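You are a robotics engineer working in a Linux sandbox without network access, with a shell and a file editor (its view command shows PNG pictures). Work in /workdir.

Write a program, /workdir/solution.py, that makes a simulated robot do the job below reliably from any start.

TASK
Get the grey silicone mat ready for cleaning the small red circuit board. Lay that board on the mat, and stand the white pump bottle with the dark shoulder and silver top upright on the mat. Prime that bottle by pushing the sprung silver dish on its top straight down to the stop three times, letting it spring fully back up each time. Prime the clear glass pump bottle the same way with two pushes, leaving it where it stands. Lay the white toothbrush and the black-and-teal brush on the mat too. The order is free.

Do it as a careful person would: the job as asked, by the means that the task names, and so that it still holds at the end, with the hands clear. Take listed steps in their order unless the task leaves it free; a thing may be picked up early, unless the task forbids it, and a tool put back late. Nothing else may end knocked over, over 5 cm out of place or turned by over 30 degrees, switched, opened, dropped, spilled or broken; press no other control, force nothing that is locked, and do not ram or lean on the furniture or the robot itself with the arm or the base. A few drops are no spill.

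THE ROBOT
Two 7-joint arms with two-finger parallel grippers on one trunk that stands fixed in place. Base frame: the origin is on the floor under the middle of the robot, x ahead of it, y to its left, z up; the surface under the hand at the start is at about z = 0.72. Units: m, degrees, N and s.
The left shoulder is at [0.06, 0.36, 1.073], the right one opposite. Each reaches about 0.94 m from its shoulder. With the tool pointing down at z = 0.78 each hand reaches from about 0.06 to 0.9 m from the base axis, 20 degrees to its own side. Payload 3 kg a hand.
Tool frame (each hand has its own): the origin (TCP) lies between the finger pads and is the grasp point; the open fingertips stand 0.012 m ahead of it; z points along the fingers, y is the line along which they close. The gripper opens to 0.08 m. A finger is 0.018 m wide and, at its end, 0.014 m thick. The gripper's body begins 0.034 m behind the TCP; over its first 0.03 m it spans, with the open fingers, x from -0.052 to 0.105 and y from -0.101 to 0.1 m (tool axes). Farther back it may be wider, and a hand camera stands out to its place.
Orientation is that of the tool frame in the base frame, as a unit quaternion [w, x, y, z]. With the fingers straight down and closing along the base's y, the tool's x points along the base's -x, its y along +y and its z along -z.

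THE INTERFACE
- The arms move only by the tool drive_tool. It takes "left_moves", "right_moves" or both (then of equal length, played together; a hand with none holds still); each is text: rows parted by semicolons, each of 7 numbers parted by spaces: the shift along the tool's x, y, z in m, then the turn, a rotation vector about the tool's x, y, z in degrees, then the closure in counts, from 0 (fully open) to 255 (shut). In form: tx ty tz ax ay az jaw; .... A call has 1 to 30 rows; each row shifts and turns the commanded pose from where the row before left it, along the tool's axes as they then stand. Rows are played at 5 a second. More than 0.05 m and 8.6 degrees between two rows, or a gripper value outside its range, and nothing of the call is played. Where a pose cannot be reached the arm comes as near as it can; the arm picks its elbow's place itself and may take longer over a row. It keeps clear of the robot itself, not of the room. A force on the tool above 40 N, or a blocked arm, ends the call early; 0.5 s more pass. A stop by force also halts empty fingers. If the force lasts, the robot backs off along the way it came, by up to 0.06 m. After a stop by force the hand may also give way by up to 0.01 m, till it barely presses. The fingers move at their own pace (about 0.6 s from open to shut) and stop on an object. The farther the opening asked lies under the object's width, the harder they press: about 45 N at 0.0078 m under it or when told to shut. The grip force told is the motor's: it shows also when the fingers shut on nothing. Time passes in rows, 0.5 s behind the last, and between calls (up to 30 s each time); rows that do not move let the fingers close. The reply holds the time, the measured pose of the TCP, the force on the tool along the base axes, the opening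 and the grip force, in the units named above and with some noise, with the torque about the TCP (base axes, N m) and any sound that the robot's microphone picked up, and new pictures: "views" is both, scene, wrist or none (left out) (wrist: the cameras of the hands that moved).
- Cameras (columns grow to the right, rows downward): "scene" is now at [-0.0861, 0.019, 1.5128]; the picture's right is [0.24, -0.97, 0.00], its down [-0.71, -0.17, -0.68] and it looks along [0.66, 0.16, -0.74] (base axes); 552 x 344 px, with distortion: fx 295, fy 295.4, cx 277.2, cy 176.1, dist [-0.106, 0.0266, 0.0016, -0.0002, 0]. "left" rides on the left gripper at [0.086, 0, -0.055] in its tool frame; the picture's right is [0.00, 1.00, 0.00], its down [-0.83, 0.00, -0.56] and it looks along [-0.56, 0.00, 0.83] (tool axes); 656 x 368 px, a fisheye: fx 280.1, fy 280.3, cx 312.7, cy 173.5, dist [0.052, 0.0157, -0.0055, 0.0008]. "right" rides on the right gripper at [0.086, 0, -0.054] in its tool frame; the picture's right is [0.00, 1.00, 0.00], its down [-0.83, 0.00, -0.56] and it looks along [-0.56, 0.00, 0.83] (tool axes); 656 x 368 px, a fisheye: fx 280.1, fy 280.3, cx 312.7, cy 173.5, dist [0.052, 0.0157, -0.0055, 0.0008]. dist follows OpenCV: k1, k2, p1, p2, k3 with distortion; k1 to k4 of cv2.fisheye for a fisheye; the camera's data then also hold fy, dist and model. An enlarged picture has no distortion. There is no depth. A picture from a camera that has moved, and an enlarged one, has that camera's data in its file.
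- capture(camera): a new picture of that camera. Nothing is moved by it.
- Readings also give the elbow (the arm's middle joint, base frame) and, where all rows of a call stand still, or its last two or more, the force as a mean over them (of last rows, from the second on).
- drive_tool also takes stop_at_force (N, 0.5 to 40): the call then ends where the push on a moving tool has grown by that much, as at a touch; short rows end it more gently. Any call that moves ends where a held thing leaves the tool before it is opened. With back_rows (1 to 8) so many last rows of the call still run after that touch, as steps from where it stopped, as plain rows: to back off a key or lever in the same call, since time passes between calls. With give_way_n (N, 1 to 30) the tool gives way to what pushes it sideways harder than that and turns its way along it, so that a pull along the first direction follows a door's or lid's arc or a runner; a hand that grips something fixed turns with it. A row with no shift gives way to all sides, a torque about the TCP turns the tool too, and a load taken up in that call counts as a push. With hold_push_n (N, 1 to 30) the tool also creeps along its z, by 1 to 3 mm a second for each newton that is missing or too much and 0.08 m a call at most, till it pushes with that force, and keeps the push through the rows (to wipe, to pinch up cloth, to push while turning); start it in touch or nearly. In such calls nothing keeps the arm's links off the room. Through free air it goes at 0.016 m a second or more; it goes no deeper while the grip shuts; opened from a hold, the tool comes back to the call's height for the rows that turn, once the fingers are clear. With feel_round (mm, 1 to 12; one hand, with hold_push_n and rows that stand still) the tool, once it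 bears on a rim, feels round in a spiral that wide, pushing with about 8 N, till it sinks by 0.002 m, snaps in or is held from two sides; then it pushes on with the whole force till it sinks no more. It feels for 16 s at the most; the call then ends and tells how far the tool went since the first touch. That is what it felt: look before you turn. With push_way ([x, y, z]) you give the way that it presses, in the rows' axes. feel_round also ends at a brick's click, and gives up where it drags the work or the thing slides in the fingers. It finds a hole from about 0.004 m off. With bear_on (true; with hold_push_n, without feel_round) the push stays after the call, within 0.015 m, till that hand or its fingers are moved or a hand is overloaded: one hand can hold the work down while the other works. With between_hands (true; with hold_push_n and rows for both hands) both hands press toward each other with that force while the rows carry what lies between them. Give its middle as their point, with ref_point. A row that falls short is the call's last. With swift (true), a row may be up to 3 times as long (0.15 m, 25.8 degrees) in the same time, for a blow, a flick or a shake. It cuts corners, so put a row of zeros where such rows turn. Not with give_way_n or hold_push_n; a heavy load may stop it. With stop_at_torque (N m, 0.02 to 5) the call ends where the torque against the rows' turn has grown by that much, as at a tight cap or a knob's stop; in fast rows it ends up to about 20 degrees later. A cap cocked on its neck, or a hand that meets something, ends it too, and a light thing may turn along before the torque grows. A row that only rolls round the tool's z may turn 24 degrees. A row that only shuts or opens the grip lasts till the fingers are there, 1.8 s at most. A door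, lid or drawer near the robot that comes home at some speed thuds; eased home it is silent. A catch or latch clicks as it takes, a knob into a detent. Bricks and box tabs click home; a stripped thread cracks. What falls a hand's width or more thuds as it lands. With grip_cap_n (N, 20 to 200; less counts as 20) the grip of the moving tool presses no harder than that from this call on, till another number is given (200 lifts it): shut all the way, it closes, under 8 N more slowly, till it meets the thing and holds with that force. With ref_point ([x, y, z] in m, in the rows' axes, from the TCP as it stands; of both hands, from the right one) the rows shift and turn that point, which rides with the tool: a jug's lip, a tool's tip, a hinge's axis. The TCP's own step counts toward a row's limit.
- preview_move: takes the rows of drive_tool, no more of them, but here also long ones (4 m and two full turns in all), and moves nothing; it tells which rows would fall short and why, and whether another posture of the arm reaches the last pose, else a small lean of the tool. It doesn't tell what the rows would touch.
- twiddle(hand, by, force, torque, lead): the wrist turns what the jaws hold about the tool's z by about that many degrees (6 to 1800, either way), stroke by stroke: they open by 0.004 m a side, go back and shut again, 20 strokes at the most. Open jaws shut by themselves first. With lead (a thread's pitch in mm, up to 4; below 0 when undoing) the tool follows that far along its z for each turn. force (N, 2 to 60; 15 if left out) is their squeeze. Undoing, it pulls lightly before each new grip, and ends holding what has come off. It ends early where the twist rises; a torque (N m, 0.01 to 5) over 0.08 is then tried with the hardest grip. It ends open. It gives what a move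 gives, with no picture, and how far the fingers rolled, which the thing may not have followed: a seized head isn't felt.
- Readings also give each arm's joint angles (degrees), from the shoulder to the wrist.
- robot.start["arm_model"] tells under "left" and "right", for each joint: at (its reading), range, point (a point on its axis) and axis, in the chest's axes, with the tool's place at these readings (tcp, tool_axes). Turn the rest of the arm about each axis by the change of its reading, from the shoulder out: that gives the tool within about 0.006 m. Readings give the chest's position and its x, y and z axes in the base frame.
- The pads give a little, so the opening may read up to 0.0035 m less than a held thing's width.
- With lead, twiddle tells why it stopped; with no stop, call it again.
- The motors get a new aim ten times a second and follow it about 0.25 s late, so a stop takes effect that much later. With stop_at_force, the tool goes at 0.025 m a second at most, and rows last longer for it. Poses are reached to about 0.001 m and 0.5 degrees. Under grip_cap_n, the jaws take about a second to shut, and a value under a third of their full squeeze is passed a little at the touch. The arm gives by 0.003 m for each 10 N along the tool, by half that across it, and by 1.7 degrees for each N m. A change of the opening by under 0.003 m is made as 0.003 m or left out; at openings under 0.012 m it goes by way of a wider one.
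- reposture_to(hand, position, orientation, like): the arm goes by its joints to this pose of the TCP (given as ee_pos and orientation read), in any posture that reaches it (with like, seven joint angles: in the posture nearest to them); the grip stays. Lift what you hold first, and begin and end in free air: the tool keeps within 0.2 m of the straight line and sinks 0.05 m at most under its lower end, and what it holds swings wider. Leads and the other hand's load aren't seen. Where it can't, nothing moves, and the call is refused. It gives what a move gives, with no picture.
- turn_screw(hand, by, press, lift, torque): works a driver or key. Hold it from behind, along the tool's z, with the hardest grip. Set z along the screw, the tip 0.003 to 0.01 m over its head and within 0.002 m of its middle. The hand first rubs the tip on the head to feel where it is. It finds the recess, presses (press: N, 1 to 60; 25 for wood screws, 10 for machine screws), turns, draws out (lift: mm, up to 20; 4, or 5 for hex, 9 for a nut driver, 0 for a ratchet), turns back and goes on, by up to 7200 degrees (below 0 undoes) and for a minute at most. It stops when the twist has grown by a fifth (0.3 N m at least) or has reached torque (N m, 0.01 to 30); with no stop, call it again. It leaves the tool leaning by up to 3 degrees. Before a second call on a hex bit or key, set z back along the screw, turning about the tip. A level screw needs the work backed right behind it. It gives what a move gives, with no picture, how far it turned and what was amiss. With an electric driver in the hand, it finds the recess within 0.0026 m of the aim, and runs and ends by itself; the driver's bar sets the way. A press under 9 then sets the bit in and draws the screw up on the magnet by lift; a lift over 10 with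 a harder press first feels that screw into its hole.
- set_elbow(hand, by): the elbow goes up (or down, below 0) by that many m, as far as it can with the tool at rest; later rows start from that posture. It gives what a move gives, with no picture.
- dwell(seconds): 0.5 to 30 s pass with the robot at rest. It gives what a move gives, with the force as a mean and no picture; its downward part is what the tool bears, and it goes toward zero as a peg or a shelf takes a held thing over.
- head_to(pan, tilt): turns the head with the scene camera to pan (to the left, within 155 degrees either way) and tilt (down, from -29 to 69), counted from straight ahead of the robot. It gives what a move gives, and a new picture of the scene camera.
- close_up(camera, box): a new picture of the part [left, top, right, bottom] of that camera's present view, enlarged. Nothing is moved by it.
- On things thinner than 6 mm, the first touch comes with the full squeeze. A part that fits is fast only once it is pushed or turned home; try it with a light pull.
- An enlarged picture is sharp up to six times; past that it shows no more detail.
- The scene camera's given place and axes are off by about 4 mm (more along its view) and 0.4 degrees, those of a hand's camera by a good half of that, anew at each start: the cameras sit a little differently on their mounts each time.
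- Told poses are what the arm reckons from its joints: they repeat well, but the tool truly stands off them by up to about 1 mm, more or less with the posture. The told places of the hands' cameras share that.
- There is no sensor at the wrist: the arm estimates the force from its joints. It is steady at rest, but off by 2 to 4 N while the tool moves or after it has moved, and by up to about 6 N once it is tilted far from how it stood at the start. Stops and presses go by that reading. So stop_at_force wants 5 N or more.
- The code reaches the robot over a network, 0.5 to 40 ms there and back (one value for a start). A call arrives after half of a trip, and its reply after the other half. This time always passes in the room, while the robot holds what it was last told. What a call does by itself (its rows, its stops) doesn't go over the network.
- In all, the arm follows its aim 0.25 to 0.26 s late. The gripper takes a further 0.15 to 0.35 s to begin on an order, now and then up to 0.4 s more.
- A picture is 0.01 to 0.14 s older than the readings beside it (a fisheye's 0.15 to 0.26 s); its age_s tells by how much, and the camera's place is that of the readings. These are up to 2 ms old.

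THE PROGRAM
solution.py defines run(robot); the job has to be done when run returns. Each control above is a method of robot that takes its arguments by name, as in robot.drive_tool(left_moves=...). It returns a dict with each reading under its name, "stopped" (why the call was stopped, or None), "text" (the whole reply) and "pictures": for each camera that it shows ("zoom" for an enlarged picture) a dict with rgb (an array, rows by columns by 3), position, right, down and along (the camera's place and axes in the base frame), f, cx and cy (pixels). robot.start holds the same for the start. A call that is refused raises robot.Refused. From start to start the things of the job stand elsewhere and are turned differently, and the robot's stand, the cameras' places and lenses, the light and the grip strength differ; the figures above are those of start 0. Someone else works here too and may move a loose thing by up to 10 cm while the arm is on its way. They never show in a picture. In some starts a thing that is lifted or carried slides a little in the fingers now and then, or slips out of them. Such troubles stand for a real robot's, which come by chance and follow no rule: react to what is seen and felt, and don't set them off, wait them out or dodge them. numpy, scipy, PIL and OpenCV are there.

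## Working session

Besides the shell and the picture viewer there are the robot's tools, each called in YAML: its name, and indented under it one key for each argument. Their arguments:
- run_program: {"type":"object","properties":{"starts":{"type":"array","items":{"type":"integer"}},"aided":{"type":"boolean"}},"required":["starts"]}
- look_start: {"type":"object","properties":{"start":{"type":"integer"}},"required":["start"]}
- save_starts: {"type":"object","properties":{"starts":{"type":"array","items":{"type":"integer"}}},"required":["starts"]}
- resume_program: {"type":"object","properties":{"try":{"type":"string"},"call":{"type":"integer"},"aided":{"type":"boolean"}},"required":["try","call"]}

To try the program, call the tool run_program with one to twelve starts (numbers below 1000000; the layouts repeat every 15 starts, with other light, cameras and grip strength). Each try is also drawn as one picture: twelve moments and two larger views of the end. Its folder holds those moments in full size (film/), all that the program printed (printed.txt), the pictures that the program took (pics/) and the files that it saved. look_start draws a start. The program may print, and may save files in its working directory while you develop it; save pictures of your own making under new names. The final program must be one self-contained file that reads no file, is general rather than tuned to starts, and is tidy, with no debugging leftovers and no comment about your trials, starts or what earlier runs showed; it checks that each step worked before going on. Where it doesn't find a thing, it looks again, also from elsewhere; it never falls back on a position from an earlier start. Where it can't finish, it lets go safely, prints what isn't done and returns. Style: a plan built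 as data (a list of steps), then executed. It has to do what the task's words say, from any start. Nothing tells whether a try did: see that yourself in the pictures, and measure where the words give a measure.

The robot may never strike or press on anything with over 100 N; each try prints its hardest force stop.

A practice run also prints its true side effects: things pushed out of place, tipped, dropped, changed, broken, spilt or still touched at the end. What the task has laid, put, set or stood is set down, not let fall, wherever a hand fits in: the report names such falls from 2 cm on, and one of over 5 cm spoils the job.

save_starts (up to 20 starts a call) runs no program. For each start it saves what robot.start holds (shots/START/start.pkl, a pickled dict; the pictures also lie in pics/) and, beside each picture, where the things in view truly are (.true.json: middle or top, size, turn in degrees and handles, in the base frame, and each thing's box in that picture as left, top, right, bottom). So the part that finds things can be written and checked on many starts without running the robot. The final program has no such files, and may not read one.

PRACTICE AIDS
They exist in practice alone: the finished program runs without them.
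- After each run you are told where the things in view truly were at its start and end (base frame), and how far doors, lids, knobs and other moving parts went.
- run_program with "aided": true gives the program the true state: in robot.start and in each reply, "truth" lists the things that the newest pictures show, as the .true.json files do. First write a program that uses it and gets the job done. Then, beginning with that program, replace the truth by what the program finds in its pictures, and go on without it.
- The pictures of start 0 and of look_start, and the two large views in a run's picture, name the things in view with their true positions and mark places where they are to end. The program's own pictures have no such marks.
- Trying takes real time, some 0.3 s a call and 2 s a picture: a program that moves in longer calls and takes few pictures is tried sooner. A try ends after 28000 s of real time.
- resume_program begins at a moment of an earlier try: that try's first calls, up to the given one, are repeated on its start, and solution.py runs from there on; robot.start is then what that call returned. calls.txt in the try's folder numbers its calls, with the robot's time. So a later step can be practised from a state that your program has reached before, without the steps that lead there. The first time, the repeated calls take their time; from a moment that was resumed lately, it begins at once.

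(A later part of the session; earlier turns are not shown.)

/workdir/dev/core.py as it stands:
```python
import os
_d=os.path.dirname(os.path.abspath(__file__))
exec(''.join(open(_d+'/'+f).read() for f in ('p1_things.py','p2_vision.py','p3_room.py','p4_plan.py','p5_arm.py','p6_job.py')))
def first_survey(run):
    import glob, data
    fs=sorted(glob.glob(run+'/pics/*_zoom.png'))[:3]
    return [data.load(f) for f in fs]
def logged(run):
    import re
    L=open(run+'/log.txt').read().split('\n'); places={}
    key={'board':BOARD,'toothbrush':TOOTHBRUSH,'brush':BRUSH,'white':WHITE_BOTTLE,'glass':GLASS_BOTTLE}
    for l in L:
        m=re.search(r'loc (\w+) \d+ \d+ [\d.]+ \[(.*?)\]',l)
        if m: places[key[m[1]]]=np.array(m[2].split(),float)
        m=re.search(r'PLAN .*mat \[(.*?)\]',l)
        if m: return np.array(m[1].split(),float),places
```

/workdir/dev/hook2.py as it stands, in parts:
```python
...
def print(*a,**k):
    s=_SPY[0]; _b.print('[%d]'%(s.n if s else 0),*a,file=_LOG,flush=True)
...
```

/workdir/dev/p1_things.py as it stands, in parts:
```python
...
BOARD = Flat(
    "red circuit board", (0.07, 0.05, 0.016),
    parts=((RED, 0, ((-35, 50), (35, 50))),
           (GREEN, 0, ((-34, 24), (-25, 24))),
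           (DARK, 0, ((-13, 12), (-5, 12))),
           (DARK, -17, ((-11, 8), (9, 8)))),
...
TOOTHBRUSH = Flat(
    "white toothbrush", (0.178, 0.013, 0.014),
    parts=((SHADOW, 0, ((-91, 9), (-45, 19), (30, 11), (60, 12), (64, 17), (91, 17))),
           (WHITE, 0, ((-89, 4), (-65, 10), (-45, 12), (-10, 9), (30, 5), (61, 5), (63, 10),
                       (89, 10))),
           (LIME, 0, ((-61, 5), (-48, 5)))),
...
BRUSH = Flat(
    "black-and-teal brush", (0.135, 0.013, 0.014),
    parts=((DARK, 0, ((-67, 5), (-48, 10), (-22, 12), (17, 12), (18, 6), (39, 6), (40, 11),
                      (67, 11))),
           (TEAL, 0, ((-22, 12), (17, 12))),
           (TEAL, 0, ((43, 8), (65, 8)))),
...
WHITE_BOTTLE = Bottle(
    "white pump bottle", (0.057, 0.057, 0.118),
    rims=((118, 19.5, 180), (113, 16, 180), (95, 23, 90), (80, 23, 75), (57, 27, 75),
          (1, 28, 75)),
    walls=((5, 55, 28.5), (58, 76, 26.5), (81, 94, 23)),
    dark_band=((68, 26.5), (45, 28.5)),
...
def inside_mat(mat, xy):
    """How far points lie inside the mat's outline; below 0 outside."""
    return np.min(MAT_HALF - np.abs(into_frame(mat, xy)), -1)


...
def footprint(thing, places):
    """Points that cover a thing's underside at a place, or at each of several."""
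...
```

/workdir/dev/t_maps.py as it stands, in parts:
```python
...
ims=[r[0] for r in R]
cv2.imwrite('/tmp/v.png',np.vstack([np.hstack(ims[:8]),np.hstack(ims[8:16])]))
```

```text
truly, at the start (base frame, m): charger board middle [0.676, 0.079, 0.728], turned 136.0 degrees; silicone work mat middle [0.651, -0.426, 0.722], turned -90.0 degrees; alcohol pump bottle middle [0.768, 0.167, 0.766], turned -11.0 degrees; pump bottle dish middle [0.768, 0.167, 0.835], slid to -0.0 (shut 0.0, open 0.006); glass dispenser dish middle [0.785, -0.185, 0.841], slid to -0.0 (shut 0.0, open 0.006); cleaning toothbrush middle [0.53, 0.231, 0.727], turned -76.0 degrees; detail brush middle [0.595, 0.385, 0.727], turned -173.0 degrees; pump bottle pump cap middle [0.768, 0.167, 0.811], turned -11.0 degrees; video microscope middle [0.521, -0.534, 1.011], slid to -0.0 (shut -0.02, open 0.02); focus knob middle [0.638, -0.511, 0.993], turned to -0.3 degrees (shut -180.0, open 180.0); video cable middle [0.611, -0.532, 1.161]; microscope head arm middle [0.673, -0.486, 0.951], turned to -0.0 degrees (shut -35.0, open 35.0); ring light lead middle [0.59, -0.494, 0.902]; lint-free wipe middle [0.756, 0.451, 0.791], its own corners [[0.7, 0.516, 0.791], [0.705, 0.381, 0.791], [0.812, 0.385, 0.791], [0.808, 0.52, 0.791]], 100% lying open; zoom ring middle [0.513, -0.529, 0.943], turned to 0.0 degrees (shut 0.0, open 120.0); sealed wipe pack middle [0.754, 0.453, 0.774], turned -90.0 degrees
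truly, at the end (base frame, m): charger board middle [0.653, -0.194, 0.731], turned 135.0 degrees; silicone work mat middle [0.651, -0.426, 0.722], turned -90.0 degrees; alcohol pump bottle middle [0.544, -0.196, 0.77], turned -26.0 degrees; pump bottle dish middle [0.544, -0.196, 0.838], slid to -0.0 (shut 0.0, open 0.006); glass dispenser dish middle [0.785, -0.185, 0.841], slid to -0.0 (shut 0.0, open 0.006); cleaning toothbrush middle [0.485, -0.242, 0.73], turned -90.0 degrees; detail brush middle [0.543, -0.125, 0.73], turned 164.0 degrees; video cable middle [0.611, -0.532, 1.161]; camera power lead middle [0.559, -0.577, 1.089]; video microscope middle [0.521, -0.534, 1.011], slid to -0.0 (shut -0.02, open 0.02); zoom ring middle [0.513, -0.529, 0.943], turned to 0.0 degrees (shut 0.0, open 120.0)
truly, parts that move: pump bottle dish slides from 0 (shut) to 6 (open) mm: -0 at the start, -0 to 6 on the way, -0 at the end; glass dispenser dish slides from 0 (shut) to 6 (open) mm: -0 at the start, -0 to 6 on the way, -0 at the end; video microscope slides from -20 (shut) to 20 (open) mm: -0 at the start, -0 to -0 on the way, -0 at the end; focus knob turns from -180 (shut) to 180 (open) degrees: -0.3 at the start, -0.3 to -0.3 on the way, -0.3 at the end; microscope head arm turns from -35 (shut) to 35 (open) degrees: -0 at the start, -0 to -0 on the way, -0 at the end; zoom ring turns from 0 (shut) to 120 (open) degrees: 0 at the start, 0 to 0 on the way, 0 at the end; microscope boom turns from -4 (shut) to 18 (open) degrees: 0 at the start, 0 to 0 on the way, 0 at the end; microscope elbow turns from -40 (shut) to 6 (open) degrees: 0 at the start, 0 to 0 on the way, 0 at the end
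Now: push the dish of the glass pump bottle 2 time(s) with the right hand.
Now: put the white toothbrush at (0.48, -0.25) with the left hand.
Now: put the black-and-teal brush at (0.55, -0.13) with the left hand.
Now: put the white pump bottle at (0.55, -0.20) with the left hand.
Now: put the red circuit board at (0.66, -0.20) with the right hand.
Now: push the dish of the white pump bottle 3 time(s) with the left hand.
The mat is ready.

start 104: the program ran to its end; ended at 358 s after 145 calls; force stops 0; side effects: none; picture: runs/016_start104/film.png
truly, at the start (base frame, m): charger board middle [0.546, 0.036, 0.728], turned 54.0 degrees; silicone work mat middle [0.651, -0.426, 0.722], turned -90.0 degrees; alcohol pump bottle middle [0.705, 0.111, 0.766], turned -142.0 degrees; pump bottle dish middle [0.705, 0.111, 0.835], slid to -0.0 (shut 0.0, open 0.006); glass dispenser dish middle [0.785, -0.185, 0.841], slid to -0.0 (shut 0.0, open 0.006); cleaning toothbrush middle [0.538, 0.26, 0.727], turned -101.0 degrees; detail brush middle [0.534, 0.125, 0.727], turned -170.0 degrees; pump bottle pump cap middle [0.705, 0.111, 0.811], turned -142.0 degrees; video cable middle [0.611, -0.532, 1.161]; focus knob middle [0.638, -0.511, 0.993], turned to -0.3 degrees (shut -180.0, open 180.0); video microscope middle [0.521, -0.534, 1.011], slid to -0.0 (shut -0.02, open 0.02); microscope head arm middle [0.673, -0.486, 0.951], turned to -0.0 degrees (shut -35.0, open 35.0); ring light lead middle [0.59, -0.494, 0.902]; zoom ring middle [0.513, -0.529, 0.943], turned to 0.0 degrees (shut 0.0, open 120.0); microscope boom link middle [0.775, -0.437, 0.95], turned to -0.0 degrees (shut -18.0, open 4.0); head lock knob middle [0.7, -0.517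, 0.994], turned to 0.0 degrees (shut 0.0, open 180.0)
truly, at the end (base frame, m): charger board middle [0.585, -0.244, 0.731], turned 30.0 degrees; silicone work mat middle [0.651, -0.426, 0.722], turned -90.0 degrees; alcohol pump bottle middle [0.544, -0.136, 0.77], turned -142.0 degrees; pump bottle dish middle [0.544, -0.136, 0.838], slid to -0.0 (shut 0.0, open 0.006); glass dispenser dish middle [0.785, -0.185, 0.841], slid to -0.0 (shut 0.0, open 0.006); cleaning toothbrush middle [0.481, -0.257, 0.73], turned -91.0 degrees; detail brush middle [0.642, -0.166, 0.73], turned -165.0 degrees; video cable middle [0.611, -0.532, 1.161]; camera power lead middle [0.559, -0.577, 1.089]; video microscope middle [0.521, -0.534, 1.011], slid to -0.0 (shut -0.02, open 0.02); zoom ring middle [0.513, -0.529, 0.943], turned to 0.0 degrees (shut 0.0, open 120.0)
truly, parts that move: pump bottle dish slides from 0 (shut) to 6 (open) mm: -0 at the start, -0 to 6 on the way, -0 at the end; glass dispenser dish slides from 0 (shut) to 6 (open) mm: -0 at the start, -0 to 6 on the way, -0 at the end; focus knob turns from -180 (shut) to 180 (open) degrees: -0.3 at the start, -0.3 to -0.3 on the way, -0.3 at the end; video microscope slides from -20 (shut) to 20 (open) mm: -0 at the start, -0 to -0 on the way, -0 at the end; microscope head arm turns from -35 (shut) to 35 (open) degrees: -0 at the start, -0 to -0 on the way, -0 at the end; zoom ring turns from 0 (shut) to 120 (open) degrees: 0 at the start, 0 to 0 on the way, 0 at the end; microscope boom link turns from -18 (shut) to 4 (open) degrees: -0 at the start, -0 to -0 on the way, -0 at the end; head lock knob turns from 0 (shut) to 180 (open) degrees: 0 at the start, 0 to 0 on the way, 0 at the end
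Now: push the dish of the glass pump bottle 2 time(s) with the right hand.
Now: put the white toothbrush at (0.48, -0.26) with the left hand.
Now: put the red circuit board at (0.58, -0.25) with the right hand.
Now: put the black-and-teal brush at (0.64, -0.17) with the right hand.
Now: put the white pump bottle at (0.54, -0.14) with the left hand.
Now: push the dish of the white pump bottle 3 time(s) with the right hand.
The mat is ready.

start 105: the program ran to its end; ended at 354 s after 144 calls; force stops 0; side effects: none; picture: runs/016_start105/film.png
truly, at the start (base frame, m): charger board middle [0.622, 0.072, 0.728], turned 85.0 degrees; silicone work mat middle [0.701, -0.376, 0.722], turned -90.0 degrees; alcohol pump bottle middle [0.749, 0.141, 0.766], turned -47.0 degrees; pump bottle dish middle [0.749, 0.141, 0.835], slid to -0.0 (shut 0.0, open 0.006); glass dispenser dish middle [0.835, -0.135, 0.841], slid to -0.0 (shut 0.0, open 0.006); cleaning toothbrush middle [0.552, 0.415, 0.727], turned 76.0 degrees; detail brush middle [0.738, 0.293, 0.727], turned 128.0 degrees; microscope head arm middle [0.723, -0.436, 0.951], turned to -0.0 degrees (shut -35.0, open 35.0); focus knob middle [0.688, -0.461, 0.993], turned to -0.3 degrees (shut -180.0, open 180.0); microscope boom link middle [0.825, -0.387, 0.95], turned to -0.0 degrees (shut -18.0, open 4.0); ring light lead middle [0.641, -0.444, 0.902]; video microscope middle [0.571, -0.484, 1.011], slid to -0.0 (shut -0.02, open 0.02); microscope boom middle [0.911, -0.222, 0.92], turned to 0.0 degrees (shut -4.0, open 18.0); video cable middle [0.661, -0.482, 1.161]; head lock knob middle [0.75, -0.467, 0.994], turned to 0.0 degrees (shut 0.0, open 180.0); glass dispenser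 pump cap middle [0.835, -0.135, 0.817], turned -110.0 degrees
truly, at the end (base frame, m): charger board middle [0.64, -0.199, 0.731], turned 59.0 degrees; silicone work mat middle [0.701, -0.376, 0.722], turned -90.0 degrees; alcohol pump bottle middle [0.583, -0.158, 0.77], turned -48.0 degrees; pump bottle dish middle [0.583, -0.158, 0.838], slid to -0.0 (shut 0.0, open 0.006); glass dispenser dish middle [0.835, -0.135, 0.841], slid to -0.0 (shut 0.0, open 0.006); cleaning toothbrush middle [0.614, -0.099, 0.73], turned -16.0 degrees; detail brush middle [0.531, -0.198, 0.73], turned 90.0 degrees; video cable middle [0.661, -0.482, 1.161]; camera power lead middle [0.609, -0.527, 1.089]; video microscope middle [0.571, -0.484, 1.011], slid to -0.0 (shut -0.02, open 0.02)
truly, parts that move: pump bottle dish slides from 0 (shut) to 6 (open) mm: -0 at the start, -0 to 6 on the way, -0 at the end; glass dispenser dish slides from 0 (shut) to 6 (open) mm: -0 at the start, -0 to 6 on the way, -0 at the end; microscope head arm turns from -35 (shut) to 35 (open) degrees: -0 at the start, -0 to -0 on the way, -0 at the end; focus knob turns from -180 (shut) to 180 (open) degrees: -0.3 at the start, -0.3 to -0.3 on the way, -0.3 at the end; microscope boom link turns from -18 (shut) to 4 (open) degrees: -0 at the start, -0 to -0 on the way, -0 at the end; video microscope slides from -20 (shut) to 20 (open) mm: -0 at the start, -0 to -0 on the way, -0 at the end; microscope boom turns from -4 (shut) to 18 (open) degrees: 0 at the start, 0 to 0 on the way, 0 at the end; head lock knob turns from 0 (shut) to 180 (open) degrees: 0 at the start, 0 to 0 on the way, 0 at the end
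Now: push the dish of the glass pump bottle 2 time(s) with the right hand.
Now: put the red circuit board at (0.64, -0.20) with the right hand.
Now: put the black-and-teal brush at (0.53, -0.20) with the left hand.
Now: put the white toothbrush at (0.61, -0.10) with the left hand.
Now: put the white pump bottle at (0.58, -0.16) with the left hand.
Now: push the dish of the white pump bottle 3 time(s) with the right hand.
The mat is ready.

start 106: the program ran to its end; ended at 377 s after 157 calls; force stops 0; side effects: none; picture: runs/016_start106/film.png
truly, at the start (base frame, m): charger board middle [0.559, 0.011, 0.728], turned -8.0 degrees; silicone work mat middle [0.651, -0.426, 0.722], turned -90.0 degrees; alcohol pump bottle middle [0.748, 0.104, 0.766], turned -127.0 degrees; pump bottle dish middle [0.748, 0.104, 0.835], slid to -0.0 (shut 0.0, open 0.006); glass dispenser dish middle [0.785, -0.185, 0.841], slid to -0.0 (shut 0.0, open 0.006); cleaning toothbrush middle [0.638, 0.123, 0.727], turned 85.0 degrees; detail brush middle [0.629, 0.284, 0.727], turned 147.0 degrees; focus knob middle [0.638, -0.511, 0.993], turned to -0.3 degrees (shut -180.0, open 180.0); microscope head arm middle [0.673, -0.486, 0.951], turned to -0.0 degrees (shut -35.0, open 35.0); ring light lead middle [0.59, -0.494, 0.902]; video microscope middle [0.521, -0.534, 1.011], slid to -0.0 (shut -0.02, open 0.02); zoom ring middle [0.513, -0.529, 0.943], turned to 0.0 degrees (shut 0.0, open 120.0); head lock knob middle [0.7, -0.517, 0.994], turned to 0.0 degrees (shut 0.0, open 180.0); microscope boom link middle [0.775, -0.437, 0.95], turned to -0.0 degrees (shut -18.0, open 4.0); video cable middle [0.611, -0.532, 1.161]; camera power lead middle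 [0.559, -0.577, 1.089]
truly, at the end (base frame, m): charger board middle [0.61, -0.185, 0.731], turned 0.0 degrees; silicone work mat middle [0.651, -0.426, 0.722], turned -90.0 degrees; alcohol pump bottle middle [0.532, -0.225, 0.77], turned -142.0 degrees; pump bottle dish middle [0.532, -0.225, 0.838], slid to -0.0 (shut 0.0, open 0.006); glass dispenser dish middle [0.785, -0.185, 0.841], slid to -0.0 (shut 0.0, open 0.006); cleaning toothbrush middle [0.593, -0.104, 0.73], turned 179.0 degrees; detail brush middle [0.482, -0.224, 0.73], turned 89.0 degrees; video cable middle [0.611, -0.532, 1.161]; camera power lead middle [0.559, -0.577, 1.089]; video microscope middle [0.521, -0.534, 1.011], slid to -0.0 (shut -0.02, open 0.02); zoom ring middle [0.513, -0.529, 0.943], turned to 0.0 degrees (shut 0.0, open 120.0)
truly, parts that move: pump bottle dish slides from 0 (shut) to 6 (open) mm: -0 at the start, -0 to 6 on the way, -0 at the end; glass dispenser dish slides from 0 (shut) to 6 (open) mm: -0 at the start, -0 to 6 on the way, -0 at the end; focus knob turns from -180 (shut) to 180 (open) degrees: -0.3 at the start, -0.3 to -0.3 on the way, -0.3 at the end; microscope head arm turns from -35 (shut) to 35 (open) degrees: -0 at the start, -0 to -0 on the way, -0 at the end; video microscope slides from -20 (shut) to 20 (open) mm: -0 at the start, -0 to -0 on the way, -0 at the end; zoom ring turns from 0 (shut) to 120 (open) degrees: 0 at the start, 0 to 0 on the way, 0 at the end; head lock knob turns from 0 (shut) to 180 (open) degrees: 0 at the start, 0 to 0 on the way, 0 at the end; microscope boom link turns from -18 (shut) to 4 (open) degrees: -0 at the start, -0 to -0 on the way, -0 at the end
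Now: push the dish of the glass pump bottle 2 time(s) with the right hand.
Now: put the red circuit board at (0.61, -0.18) with the right hand.
Now: put the black-and-teal brush at (0.48, -0.22) with the left hand.
Now: put the white pump bottle at (0.53, -0.22) with the left hand.
Now: put the white toothbrush at (0.59, -0.10) with the left hand.
Planning anew: the fingers didn't close on the white toothbrush.
Now: put the white toothbrush at (0.59, -0.10) with the left hand.
Now: push the dish of the white pump bottle 3 time(s) with the right hand.
The mat is ready.

start 107: the program ran to its end; ended at 378 s after 158 calls; force stops 0; side effects: none; picture: runs/016_start107/film.png
truly, at the start (base frame, m): charger board middle [0.471, -0.075, 0.728], turned 166.0 degrees; silicone work mat middle [0.601, -0.476, 0.722], turned -90.0 degrees; alcohol pump bottle middle [0.709, 0.028, 0.766], turned 16.0 degrees; pump bottle dish middle [0.709, 0.028, 0.835], slid to -0.0 (shut 0.0, open 0.006); glass dispenser dish middle [0.735, -0.235, 0.841], slid to -0.0 (shut 0.0, open 0.006); cleaning toothbrush middle [0.434, 0.219, 0.727], turned 107.0 degrees; detail brush middle [0.556, 0.067, 0.727], turned -143.0 degrees; focus knob middle [0.588, -0.561, 0.993], turned to -0.3 degrees (shut -180.0, open 180.0); microscope head arm middle [0.623, -0.536, 0.951], turned to -0.0 degrees (shut -35.0, open 35.0); video microscope middle [0.471, -0.584, 1.011], slid to -0.0 (shut -0.02, open 0.02); ring light lead middle [0.541, -0.544, 0.902]; head lock knob middle [0.65, -0.567, 0.994], turned to 0.0 degrees (shut 0.0, open 180.0); zoom ring middle [0.463, -0.579, 0.943], turned to 0.0 degrees (shut 0.0, open 120.0); video cable middle [0.562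, -0.582, 1.161]; microscope boom link middle [0.726, -0.487, 0.95], turned to -0.0 degrees (shut -18.0, open 4.0); camera power lead middle [0.51, -0.627, 1.089]
truly, at the end (base frame, m): charger board middle [0.489, -0.239, 0.731], turned 178.0 degrees; silicone work mat middle [0.601, -0.476, 0.722], turned -90.0 degrees; alcohol pump bottle middle [0.571, -0.188, 0.77], turned 17.0 degrees; pump bottle dish middle [0.571, -0.188, 0.838], slid to -0.0 (shut 0.0, open 0.006); glass dispenser dish middle [0.735, -0.234, 0.841], slid to -0.0 (shut 0.0, open 0.006); cleaning toothbrush middle [0.43, -0.257, 0.73], turned 90.0 degrees; detail brush middle [0.564, -0.277, 0.73], turned -150.0 degrees; video cable middle [0.562, -0.582, 1.161]; camera power lead middle [0.51, -0.627, 1.089]; video microscope middle [0.471, -0.584, 1.011], slid to -0.0 (shut -0.02, open 0.02); focus knob middle [0.588, -0.561, 0.993], turned to -0.3 degrees (shut -180.0, open 180.0); zoom ring middle [0.463, -0.579, 0.943], turned to 0.0 degrees (shut 0.0, open 120.0)
truly, parts that move: pump bottle dish slides from 0 (shut) to 6 (open) mm: -0 at the start, -0 to 6 on the way, -0 at the end; glass dispenser dish slides from 0 (shut) to 6 (open) mm: -0 at the start, -0 to 6 on the way, -0 at the end; focus knob turns from -180 (shut) to 180 (open) degrees: -0.3 at the start, -0.3 to -0.3 on the way, -0.3 at the end; microscope head arm turns from -35 (shut) to 35 (open) degrees: -0 at the start, -0 to -0 on the way, -0 at the end; video microscope slides from -20 (shut) to 20 (open) mm: -0 at the start, -0 to -0 on the way, -0 at the end; head lock knob turns from 0 (shut) to 180 (open) degrees: 0 at the start, 0 to 0 on the way, 0 at the end; zoom ring turns from 0 (shut) to 120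 (open) degrees: 0 at the start, 0 to 0 on the way, 0 at the end; microscope boom link turns from -18 (shut) to 4 (open) degrees: -0 at the start, -0 to -0 on the way, -0 at the end
Now: push the dish of the glass pump bottle 2 time(s) with the right hand.
Now: put the black-and-teal brush at (0.56, -0.28) with the right hand.
Now: put the white toothbrush at (0.43, -0.26) with the left hand.
Now: put the white pump bottle at (0.57, -0.19) with the left hand.
Now: put the red circuit board at (0.49, -0.24) with the right hand.
Now: push the dish of the white pump bottle 3 time(s) with the left hand.
The mat is ready.

start 108: the program ran to its end; ended at 372 s after 153 calls; force stops 0; side effects: none; picture: runs/016_start108/film.png
truly, at the start (base frame, m): charger board middle [0.375, 0.025, 0.728], turned -34.0 degrees; silicone work mat middle [0.551, -0.526, 0.722], turned -90.0 degrees; alcohol pump bottle middle [0.624, 0.049, 0.766], turned 179.0 degrees; pump bottle dish middle [0.624, 0.049, 0.835], slid to -0.0 (shut 0.0, open 0.006); glass dispenser dish middle [0.685, -0.285, 0.841], slid to -0.0 (shut 0.0, open 0.006); cleaning toothbrush middle [0.457, 0.292, 0.727], turned 73.0 degrees; detail brush middle [0.587, 0.154, 0.727], turned -21.0 degrees; pump bottle pump cap middle [0.624, 0.049, 0.811], turned 179.0 degrees; air hose middle [0.852, 0.149, 0.986]; focus knob middle [0.538, -0.611, 0.993], turned to -0.3 degrees (shut -180.0, open 180.0); video cable middle [0.512, -0.632, 1.161]; microscope head arm middle [0.573, -0.586, 0.951], turned to -0.0 degrees (shut -35.0, open 35.0); video microscope middle [0.421, -0.634, 1.011], slid to -0.0 (shut -0.02, open 0.02); ring light lead middle [0.491, -0.594, 0.902];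 microscope boom link middle [0.676, -0.537, 0.95], turned to -0.0 degrees (shut -18.0, open 4.0); head lock knob middle [0.6, -0.617, 0.994], turned to 0.0 degrees (shut 0.0, open 180.0)
truly, at the end (base frame, m): charger board middle [0.445, -0.246, 0.731], turned -45.0 degrees; silicone work mat middle [0.551, -0.526, 0.722], turned -90.0 degrees; alcohol pump bottle middle [0.542, -0.236, 0.77], turned 179.0 degrees; pump bottle dish middle [0.542, -0.236, 0.838], slid to -0.0 (shut 0.0, open 0.006); glass dispenser dish middle [0.685, -0.285, 0.841], slid to -0.0 (shut 0.0, open 0.006); cleaning toothbrush middle [0.479, -0.317, 0.73], turned 14.0 degrees; detail brush middle [0.454, -0.415, 0.731], turned -30.0 degrees; video cable middle [0.512, -0.632, 1.161]; camera power lead middle [0.46, -0.677, 1.089]; video microscope middle [0.421, -0.634, 1.011], slid to -0.0 (shut -0.02, open 0.02); focus knob middle [0.538, -0.611, 0.993], turned to -0.3 degrees (shut -180.0, open 180.0)
truly, parts that move: pump bottle dish slides from 0 (shut) to 6 (open) mm: -0 at the start, -0 to 6 on the way, -0 at the end; glass dispenser dish slides from 0 (shut) to 6 (open) mm: -0 at the start, -0 to 6 on the way, -0 at the end; focus knob turns from -180 (shut) to 180 (open) degrees: -0.3 at the start, -0.3 to -0.3 on the way, -0.3 at the end; microscope head arm turns from -35 (shut) to 35 (open) degrees: -0 at the start, -0 to -0 on the way, -0 at the end; video microscope slides from -20 (shut) to 20 (open) mm: -0 at the start, -0 to -0 on the way, -0 at the end; microscope boom link turns from -18 (shut) to 4 (open) degrees: -0 at the start, -0 to -0 on the way, -0 at the end; head lock knob turns from 0 (shut) to 180 (open) degrees: 0 at the start, 0 to 0 on the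 way, 0 at the end; voltage knob turns from 0 (shut) to 270 (open) degrees: 0 at the start, 0 to 0 on the way, 0 at the end
Now: push the dish of the glass pump bottle 2 time(s) with the right hand.
Now: put the white toothbrush at (0.48, -0.31) with the right hand.
Now: put the red circuit board at (0.44, -0.24) with the left hand.
Now: put the white pump bottle at (0.54, -0.24) with the right hand.
Now: put the black-and-teal brush at (0.37, -0.28) with the left hand.
Planning anew: there is no room to move the black-and-teal brush that way.
Now: put the black-and-teal brush at (0.45, -0.41) with the right hand.
Now: push the dish of the white pump bottle 3 time(s) with the right hand.
The mat is ready.

start 109: the program ran to its end; ended at 347 s after 142 calls; force stops 0; side effects: none; picture: runs/016_start109/film.png
truly, at the start (base frame, m): charger board middle [0.579, 0.048, 0.728], turned -173.0 degrees; silicone work mat middle [0.701, -0.476, 0.722], turned -90.0 degrees; alcohol pump bottle middle [0.79, 0.086, 0.766], turned -80.0 degrees; pump bottle dish middle [0.79, 0.086, 0.835], slid to -0.0 (shut 0.0, open 0.006); glass dispenser dish middle [0.835, -0.235, 0.841], slid to -0.0 (shut 0.0, open 0.006); cleaning toothbrush middle [0.562, 0.208, 0.727], turned -100.0 degrees; detail brush middle [0.666, 0.275, 0.727], turned 19.0 degrees; focus knob middle [0.688, -0.561, 0.993], turned to -0.3 degrees (shut -180.0, open 180.0); microscope head arm middle [0.723, -0.536, 0.951], turned to -0.0 degrees (shut -35.0, open 35.0); video microscope middle [0.571, -0.584, 1.011], slid to -0.0 (shut -0.02, open 0.02); ring light lead middle [0.64, -0.544, 0.902]; video cable middle [0.661, -0.582, 1.161]; microscope boom link middle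 [0.825, -0.487, 0.95], turned to -0.0 degrees (shut -18.0, open 4.0); glass dispenser pump cap middle [0.835, -0.235, 0.817], turned -110.0 degrees; microscope boom middle [0.911, -0.322, 0.92], turned to 0.0 degrees (shut -4.0, open 18.0); zoom ring middle [0.563, -0.579, 0.943], turned to 0.0 degrees (shut 0.0, open 120.0)
truly, at the end (base frame, m): charger board middle [0.631, -0.288, 0.731], turned -165.0 degrees; silicone work mat middle [0.701, -0.476, 0.722], turned -90.0 degrees; alcohol pump bottle middle [0.553, -0.225, 0.77], turned -80.0 degrees; pump bottle dish middle [0.553, -0.225, 0.838], slid to -0.0 (shut 0.0, open 0.006); glass dispenser dish middle [0.835, -0.235, 0.841], slid to -0.0 (shut 0.0, open 0.006); cleaning toothbrush middle [0.532, -0.364, 0.73], turned -90.0 degrees; detail brush middle [0.589, -0.168, 0.73], turned 0.0 degrees; video cable middle [0.661, -0.582, 1.161]; camera power lead middle [0.609, -0.627, 1.089]; video microscope middle [0.571, -0.584, 1.011], slid to -0.0 (shut -0.02, open 0.02)
truly, parts that move: pump bottle dish slides from 0 (shut) to 6 (open) mm: -0 at the start, -0 to 6 on the way, -0 at the end; glass dispenser dish slides from 0 (shut) to 6 (open) mm: -0 at the start, -0 to 6 on the way, -0 at the end; focus knob turns from -180 (shut) to 180 (open) degrees: -0.3 at the start, -0.3 to -0.3 on the way, -0.3 at the end; microscope head arm turns from -35 (shut) to 35 (open) degrees: -0 at the start, -0 to -0 on the way, -0 at the end; video microscope slides from -20 (shut) to 20 (open) mm: -0 at the start, -0 to -0 on the way, -0 at the end; microscope boom link turns from -18 (shut) to 4 (open) degrees: -0 at the start, -0 to -0 on the way, -0 at the end; microscope boom turns from -4 (shut) to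 18 (open) degrees: 0 at the start, 0 to 0 on the way, 0 at the end; zoom ring turns from 0 (shut) to 120 (open) degrees: 0 at the start, 0 to 0 on the way, 0 at the end
Now: push the dish of the glass pump bottle 2 time(s) with the right hand.
Now: put the red circuit board at (0.63, -0.29) with the right hand.
Now: put the white toothbrush at (0.53, -0.37) with the right hand.
Now: put the black-and-teal brush at (0.59, -0.17) with the left hand.
Now: put the white pump bottle at (0.55, -0.23) with the left hand.
Now: push the dish of the white pump bottle 3 time(s) with the right hand.
The mat is ready.

start 110: the program ran to its end; ended at 383 s after 157 calls; force stops 0; side effects: none; picture: runs/016_start110/film.png
truly, at the start (base frame, m): charger board middle [0.514, -0.08, 0.728], turned 95.0 degrees; silicone work mat middle [0.601, -0.476, 0.722], turned -90.0 degrees; alcohol pump bottle middle [0.696, 0.111, 0.766], turned -81.0 degrees; pump bottle dish middle [0.696, 0.111, 0.835], slid to -0.0 (shut 0.0, open 0.006); glass dispenser dish middle [0.735, -0.235, 0.841], slid to -0.0 (shut 0.0, open 0.006); cleaning toothbrush middle [0.413, 0.254, 0.727], turned -105.0 degrees; detail brush middle [0.554, 0.263, 0.727], turned 151.0 degrees; pump bottle pump cap middle [0.696, 0.111, 0.811], turned -81.0 degrees; video cable middle [0.562, -0.582, 1.161]; focus knob middle [0.588, -0.561, 0.993], turned to -0.3 degrees (shut -180.0, open 180.0); microscope head arm middle [0.623, -0.536, 0.951], turned to -0.0 degrees (shut -35.0, open 35.0); air hose middle [0.902, 0.199, 0.986]; lint-free wipe middle [0.706, 0.401, 0.791], its own corners [[0.65, 0.467, 0.791], [0.654, 0.332, 0.791], [0.762, 0.335, 0.791], [0.758, 0.47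, 0.791]], 100% lying open; video microscope middle [0.471, -0.584, 1.011], slid to -0.0 (shut -0.02, open 0.02); microscope boom link middle [0.726, -0.487, 0.95], turned to -0.0 degrees (shut -18.0, open 4.0); head lock knob middle [0.65, -0.567, 0.994], turned to 0.0 degrees (shut 0.0, open 180.0)
truly, at the end (base frame, m): charger board middle [0.613, -0.193, 0.731], turned 15.0 degrees; silicone work mat middle [0.601, -0.476, 0.722], turned -90.0 degrees; alcohol pump bottle middle [0.533, -0.323, 0.77], turned -112.0 degrees; pump bottle dish middle [0.533, -0.323, 0.838], slid to -0.0 (shut 0.0, open 0.006); glass dispenser dish middle [0.735, -0.235, 0.841], slid to -0.0 (shut 0.0, open 0.006); cleaning toothbrush middle [0.433, -0.306, 0.73], turned -90.0 degrees; detail brush middle [0.52, -0.225, 0.73], turned 149.0 degrees; video cable middle [0.562, -0.582, 1.161]; camera power lead middle [0.51, -0.627, 1.089]; video microscope middle [0.471, -0.584, 1.011], slid to -0.0 (shut -0.02, open 0.02); focus knob middle [0.588, -0.561, 0.993], turned to -0.3 degrees (shut -180.0, open 180.0); zoom ring middle [0.463, -0.579, 0.943], turned to 0.0 degrees (shut 0.0, open 120.0)
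truly, parts that move: pump bottle dish slides from 0 (shut) to 6 (open) mm: -0 at the start, -0 to 6 on the way, -0 at the end; glass dispenser dish slides from 0 (shut) to 6 (open) mm: -0 at the start, -0 to 6 on the way, -0 at the end; focus knob turns from -180 (shut) to 180 (open) degrees: -0.3 at the start, -0.3 to -0.3 on the way, -0.3 at the end; microscope head arm turns from -35 (shut) to 35 (open) degrees: -0 at the start, -0 to -0 on the way, -0 at the end; video microscope slides from -20 (shut) to 20 (open) mm: -0 at the start, -0 to -0 on the way, -0 at the end; microscope boom link turns from -18 (shut) to 4 (open) degrees: -0 at the start, -0 to -0 on the way, -0 at the end; head lock knob turns from 0 (shut) to 180 (open) degrees: 0 at the start, 0 to 0 on the way, 0 at the end; voltage knob turns from 0 (shut) to 270 (open) degrees: 0 at the start, 0 to 0 on the way, 0 at the end
Now: push the dish of the glass pump bottle 2 time(s) with the right hand.
Now: put the black-and-teal brush at (0.52, -0.23) with the left hand.
Now: put the white toothbrush at (0.43, -0.30) with the right hand.
Planning anew: the fingers didn't close on the white toothbrush.
Now: put the white toothbrush at (0.43, -0.30) with the right hand.
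Now: put the white pump bottle at (0.53, -0.32) with the right hand.
Now: put the red circuit board at (0.61, -0.19) with the right hand.
Now: push the dish of the white pump bottle 3 time(s) with the right hand.
The mat is ready.

start 111: the program ran to its end; ended at 368 s after 146 calls; force stops 0; side effects: none; picture: runs/016_start111/film.png
truly, at the start (base frame, m): charger board middle [0.581, 0.22, 0.728], turned 95.0 degrees; silicone work mat middle [0.751, -0.326, 0.722], turned -90.0 degrees; alcohol pump bottle middle [0.821, 0.272, 0.766], turned 0.0 degrees; pump bottle dish middle [0.821, 0.272, 0.835], slid to -0.0 (shut 0.0, open 0.006); glass dispenser dish middle [0.885, -0.085, 0.841], slid to -0.0 (shut 0.0, open 0.006); cleaning toothbrush middle [0.781, 0.397, 0.727], turned -10.0 degrees; detail brush middle [0.732, 0.192, 0.727], turned 99.0 degrees; video microscope middle [0.621, -0.434, 1.011], slid to -0.0 (shut -0.02, open 0.02); focus knob middle [0.738, -0.411, 0.993], turned to -0.3 degrees (shut -180.0, open 180.0); video cable middle [0.711, -0.432, 1.161]; microscope head arm middle [0.773, -0.386, 0.951], turned to -0.0 degrees (shut -35.0, open 35.0); camera power lead middle [0.659, -0.477, 1.089]; zoom ring middle [0.613, -0.429, 0.943], turned to 0.0 degrees (shut 0.0, open 120.0); ring light lead middle [0.691, -0.394, 0.902]; head lock knob middle [0.8, -0.417, 0.994], turned to 0.0 degrees (shut 0.0, open 180.0); microscope boom link middle [0.875, -0.337, 0.95], turned to -0.0 degrees (shut -18.0, open 4.0)
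truly, at the end (base frame, m): charger board middle [0.697, -0.147, 0.731], turned 59.0 degrees; silicone work mat middle [0.751, -0.326, 0.722], turned -90.0 degrees; alcohol pump bottle middle [0.642, -0.077, 0.77], turned 0.0 degrees; pump bottle dish middle [0.642, -0.077, 0.838], slid to -0.0 (shut 0.0, open 0.006); glass dispenser dish middle [0.885, -0.085, 0.841], slid to -0.0 (shut 0.0, open 0.006); cleaning toothbrush middle [0.691, -0.009, 0.73], turned 179.0 degrees; detail brush middle [0.586, -0.114, 0.73], turned 89.0 degrees; video cable middle [0.711, -0.432, 1.161]; camera power lead middle [0.659, -0.477, 1.089]; video microscope middle [0.621, -0.434, 1.011], slid to -0.0 (shut -0.02, open 0.02)
truly, parts that move: pump bottle dish slides from 0 (shut) to 6 (open) mm: -0 at the start, -0 to 6 on the way, -0 at the end; glass dispenser dish slides from 0 (shut) to 6 (open) mm: -0 at the start, -0 to 6 on the way, -0 at the end; video microscope slides from -20 (shut) to 20 (open) mm: -0 at the start, -0 to -0 on the way, -0 at the end; focus knob turns from -180 (shut) to 180 (open) degrees: -0.3 at the start, -0.3 to -0.3 on the way, -0.3 at the end; microscope head arm turns from -35 (shut) to 35 (open) degrees: -0 at the start, -0 to -0 on the way, -0 at the end; zoom ring turns from 0 (shut) to 120 (open) degrees: 0 at the start, 0 to 0 on the way, 0 at the end; head lock knob turns from 0 (shut) to 180 (open) degrees: 0 at the start, 0 to 0 on the way, 0 at the end; microscope boom link turns from -18 (shut) to 4 (open) degrees: -0 at the start, -0 to -0 on the way, -0 at the end
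Now: push the dish of the glass pump bottle 2 time(s) with the right hand.
Now: put the black-and-teal brush at (0.59, -0.12) with the left hand.
Now: put the red circuit board at (0.70, -0.15) with the right hand.
Now: put the white pump bottle at (0.65, -0.08) with the left hand.
Now: put the white toothbrush at (0.69, -0.01) with the left hand.
Now: push the dish of the white pump bottle 3 time(s) with the right hand.
The mat is ready.
```

```bash
cd /workdir; cp solution.py dev/solution_run016.py.txt; ls runs/016_start108 runs/016_start108/film; head -c 1500 runs/016_start108/calls.txt
```

```text
runs/016_start108:
calls.txt
film
film.png
pics
printed.txt
solution.py

runs/016_start108/film:
00_0s.png
01_49s.png
02_68s.png
03_85s.png
04_109s.png
05_131s.png
06_156s.png
07_192s.png
08_234s.png
09_277s.png
10_325s.png
11_372s.png
1 2.2 s drive_tool
2 5.1 s drive_tool
3 12.7 s drive_tool
4 12.7 s capture
5 12.8 s close_up
6 12.8 s close_up
7 12.9 s close_up
8 49.2 s drive_tool
9 49.2 s capture
10 49.3 s close_up
11 49.5 s preview_move
12 50.8 s drive_tool
13 55.9 s drive_tool
14 58.3 s drive_tool
15 60.0 s drive_tool
16 61.1 s drive_tool
17 67.5 s drive_tool
18 67.5 s capture
19 67.6 s close_up
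20 67.8 s preview_move
21 73.0 s drive_tool
22 75.3 s drive_tool
23 77.0 s drive_tool
24 78.2 s drive_tool
25 84.7 s drive_tool
26 84.7 s capture
27 84.7 s close_up
28 85.3 s preview_move
29 86.5 s drive_tool
30 88.6 s drive_tool
31 93.1 s drive_tool
32 94.0 s drive_tool
33 95.2 s drive_tool
34 96.4 s drive_tool
35 102.9 s drive_tool
36 109.2 s drive_tool
37 110.8 s drive_tool
38 112.5 s drive_tool
39 113.6 s drive_tool
40 116.2 s drive_tool
41 122.5 s drive_tool
42 122.6 s capture
43 122.6 s close_up
44 122.7 s close_up
45 122.7 s close_up
46 131.4 s drive_tool
47 137.8 s drive_tool
48 137.8 s capture
49 137.8 s close_up
50 138.2 s preview_move
51 139.3 s drive_tool
52 141.4 s drive_tool
53 145.8 s drive_tool
54 147.1 s drive_tool
55 148.7 s drive_tool
56 149.8 s drive_tool
57 156.4 s drive_tool
58 159.3 s drive_tool
59 160.6 s drive_tool
60 162.5 s drive_tool
61 163.7 s drive_tool
62 166.2 s drive_tool
63 172.6 s drive_tool
64 172.6 s capture
65 172.6 s close_up
66 172.7 s close_up
67 172.7 s close_up
68 181.1 s drive_tool
69 188.2 s drive_tool
70 188.2 s capture
71 188.3 s close_up
72 188.5 s preview_move
73 
```

View /workdir/runs/016_start108/film.png

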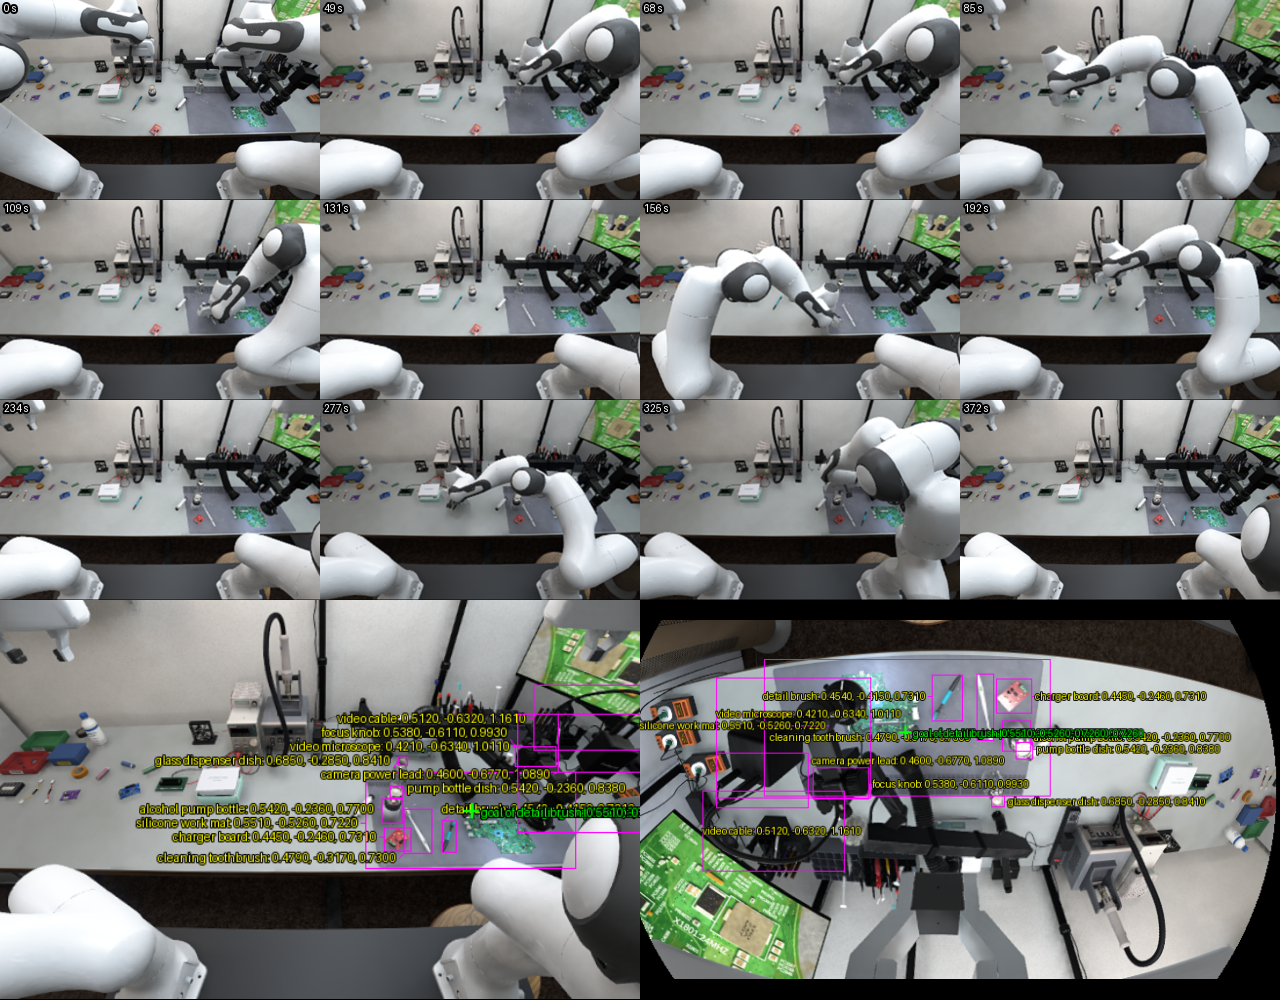

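```bash
cd /workdir/dev; cat > t_ends.py <<'E'
import sys,glob,re,cv2,numpy as np
ims=[]
for d in sorted(glob.glob('../runs/%s_start*'%sys.argv[1])):
    z=sorted(glob.glob(d+'/pics/*_zoom.png'))
    im=cv2.imread(z[-3]); s=440/max(im.shape[:2]); im=cv2.resize(im,None,fx=s,fy=s,interpolation=cv2.INTER_AREA)
    c=np.zeros((440,440,3),np.uint8); c[:im.shape[0],:im.shape[1]]=im
    cv2.putText(c,d.split('start')[1],(5,25),0,0.8,(0,255,255),2); ims.append(c)
while len(ims)%4: ims.append(np.zeros_like(ims[0]))
cv2.imwrite('/tmp/v.png',np.vstack([np.hstack(ims[i:i+4]) for i in range(0,len(ims),4)]))
E
python3 t_ends.py 016
cat > t_margin.py <<'E'
from core import *
import sys
# start: mat, board, bottle, toothbrush, brush (true end values from the reports)
E={100:((.651,-.426),(.58,-.244,29),(.539,-.175,0),(.48,-.204,90),(.62,-.156,-45)),
101:((.651,-.426),(.598,-.236,180),(.62,-.136,0),(.481,-.251,-91),(.512,-.163,120)),
102:((.451,-.526),(.37,-.313,-90),(.45,-.232,0),(.285,-.318,89),(.344,-.21,-1)),
103:((.651,-.426),(.653,-.194,135),(.544,-.196,0),(.485,-.242,-90),(.543,-.125,164)),
104:((.651,-.426),(.585,-.244,30),(.544,-.136,0),(.481,-.257,-91),(.642,-.166,-165)),
105:((.701,-.376),(.64,-.199,59),(.583,-.158,0),(.614,-.099,-16),(.531,-.198,90)),
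106:((.651,-.426),(.61,-.185,0),(.532,-.225,0),(.593,-.104,179),(.482,-.224,89)),
107:((.601,-.476),(.489,-.239,178),(.571,-.188,0),(.43,-.257,90),(.564,-.277,-150)),
108:((.551,-.526),(.445,-.246,-45),(.542,-.236,0),(.479,-.317,14),(.454,-.415,-30)),
109:((.701,-.476),(.631,-.288,-165),(.553,-.225,0),(.532,-.364,-90),(.589,-.168,0)),
110:((.601,-.476),(.613,-.193,15),(.533,-.323,0),(.433,-.306,-90),(.52,-.225,149)),
111:((.751,-.326),(.697,-.147,59),(.642,-.077,0),(.691,-.009,179),(.586,-.114,89))}
for k,(m,*ps) in E.items():
    print(k,[int(1000*inside_mat(np.array([*m,0]),footprint(t,np.array(p,float))).min()) for t,p in zip((BOARD,WHITE_BOTTLE,TOOTHBRUSH,BRUSH),ps)])
E
python3 t_margin.py; for d in ../runs/016_start*; do echo $d $(awk '{printf "%s", substr($4,1,2)=="dr"?"d":substr($4,1,2)=="ca"?"C":substr($4,1,2)=="cl"?"z":"p"}' $d/calls.txt); done
```

```text
100 [90, 64, 26, 27]
101 [115, 31, 25, 25]
102 [97, 27, 29, 26]
103 [75, 69, 31, 24]
104 [95, 31, 25, 66]
105 [103, 58, 29, 27]
106 [83, 57, 19, 27]
107 [56, 33, 26, 105]
108 [27, 31, 44, 45]
109 [93, 28, 28, 24]
110 [33, 108, 29, 58]
111 [110, 67, 24, 31]
../runs/016_start100 dddCzzzddCzpddddddCzpddddddCzpdddddddddddCzzzdCzpdddddddddddddCzzzddCzpddddddddddCzzzdCzpdddddddddddddCzzzddCzpdddddddddddddCzzzdCzpdddddddddddddCzzzddCzzzddCzpddddddCzpdddddCzpdddddCzzzddCzzzd
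../runs/016_start101 dddCzzzddCzpddddddCzpdddddCzpdddddddddddddCzzzddCzpdddddddddddddCzzzdCzpdddddddddddddCzzzdCzpdddddddddddddCzzzdCzpddddddCzpdddddCzpdddddCzzzd
../runs/016_start102 dddCzzzdCzpddddddCzpdddddddCzpdddddddddddddCzzzdCzpdddddddddddddCzzzdCzpddddddddddddCzzzdCzpdddddddddddddCzzzdCzpddddddCzpdddddCzpdddddCzzzd
../runs/016_start103 dddCzzzddCzpddddddCzpddddddCzpdddddddddddddCzzzdCzpdddddddddddddCzzzdCzpddddddddddddddCzzzdddCzpdddddddddddddCzzzddCzpddddddCzpdddddCzpdddddCzzzd
../runs/016_start104 dddCzzzddCzpddddddCzpdddddddCzpdddddddddddddCzzzddCzpdddddddddddddCzzzdCzpdddddddddddddCzzzddCzpdddddddddddddCzzzddCzpddddddCzpdddddCzpdddddCzzzd
../runs/016_start105 dddCzzzdddCzpddddddCzpdddddCzpddddddddddddddCzzzdCzpdddddddddddddCzzzdCzpdddddddddddddCzzzdCzpdddddddddddddCzzzddCzpddddddCzpdddddCzpddddddCzzzd
../runs/016_start106 dddCzzzddCzpddddddCzpdddddCzpddddddddddddCzzzddCzpdddddddddddddCzzzdCzpdddddddddddddCzzzdCzpddddddddCzzzdCzpdddddddddddddCzzzddCzpddddddCzpdddddCzpdddddCzzzd
../runs/016_start107 dddCzzzddCzpddddddCzpdddddCzpdddddddddddddCzzzddCzpdddddddddddddCzzzdCzpdddddddddddddCzzzddCzzzdCzpddddddddddddCzzzdCzzzddCzpddddddCzpdddddCzpdddddCzzzddCzzzd
../runs/016_start108 dddCzzzdCzpddddddCzpdddddCzpdddddddddddddCzzzddCzpdddddddddddddCzzzddCzpdddddddddddddCzzzddCzdCzzzdddCzpddddddddddddddCzzzdCzpddddddCzpdddddCzpdddddCzzzd
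../runs/016_start109 dddCzzzddCzpddddddCzpdddddCzpdddddddddddddCzzzdCzpdddddddddddddCzzzddCzpdddddddddddddCzzzdCzpdddddddddddddCzzzddCzpddddddCzpdddddCzpdddddCzzzd
../runs/016_start110 dddCzzzddCzpddddddCzpddddddCzpdddddddddddddCzzzddCzpddddddddCzzzdCzpdddddddddddddCzzzdCzpdddddddddddddCzzzdCzpddddddddddddCzzzdCzpddddddCzpdddddCzpdddddCzzzd
../runs/016_start111 dddCzzzddCzpddddddCzpddddddCzpdddddddddddddCzzzdddCzpdddddddddddddCzzzdCzpdddddddddddddCzzzdCzpddddddddddddddCzzzddCzpddddddCzpdddddCzpddddddCzzzd
```

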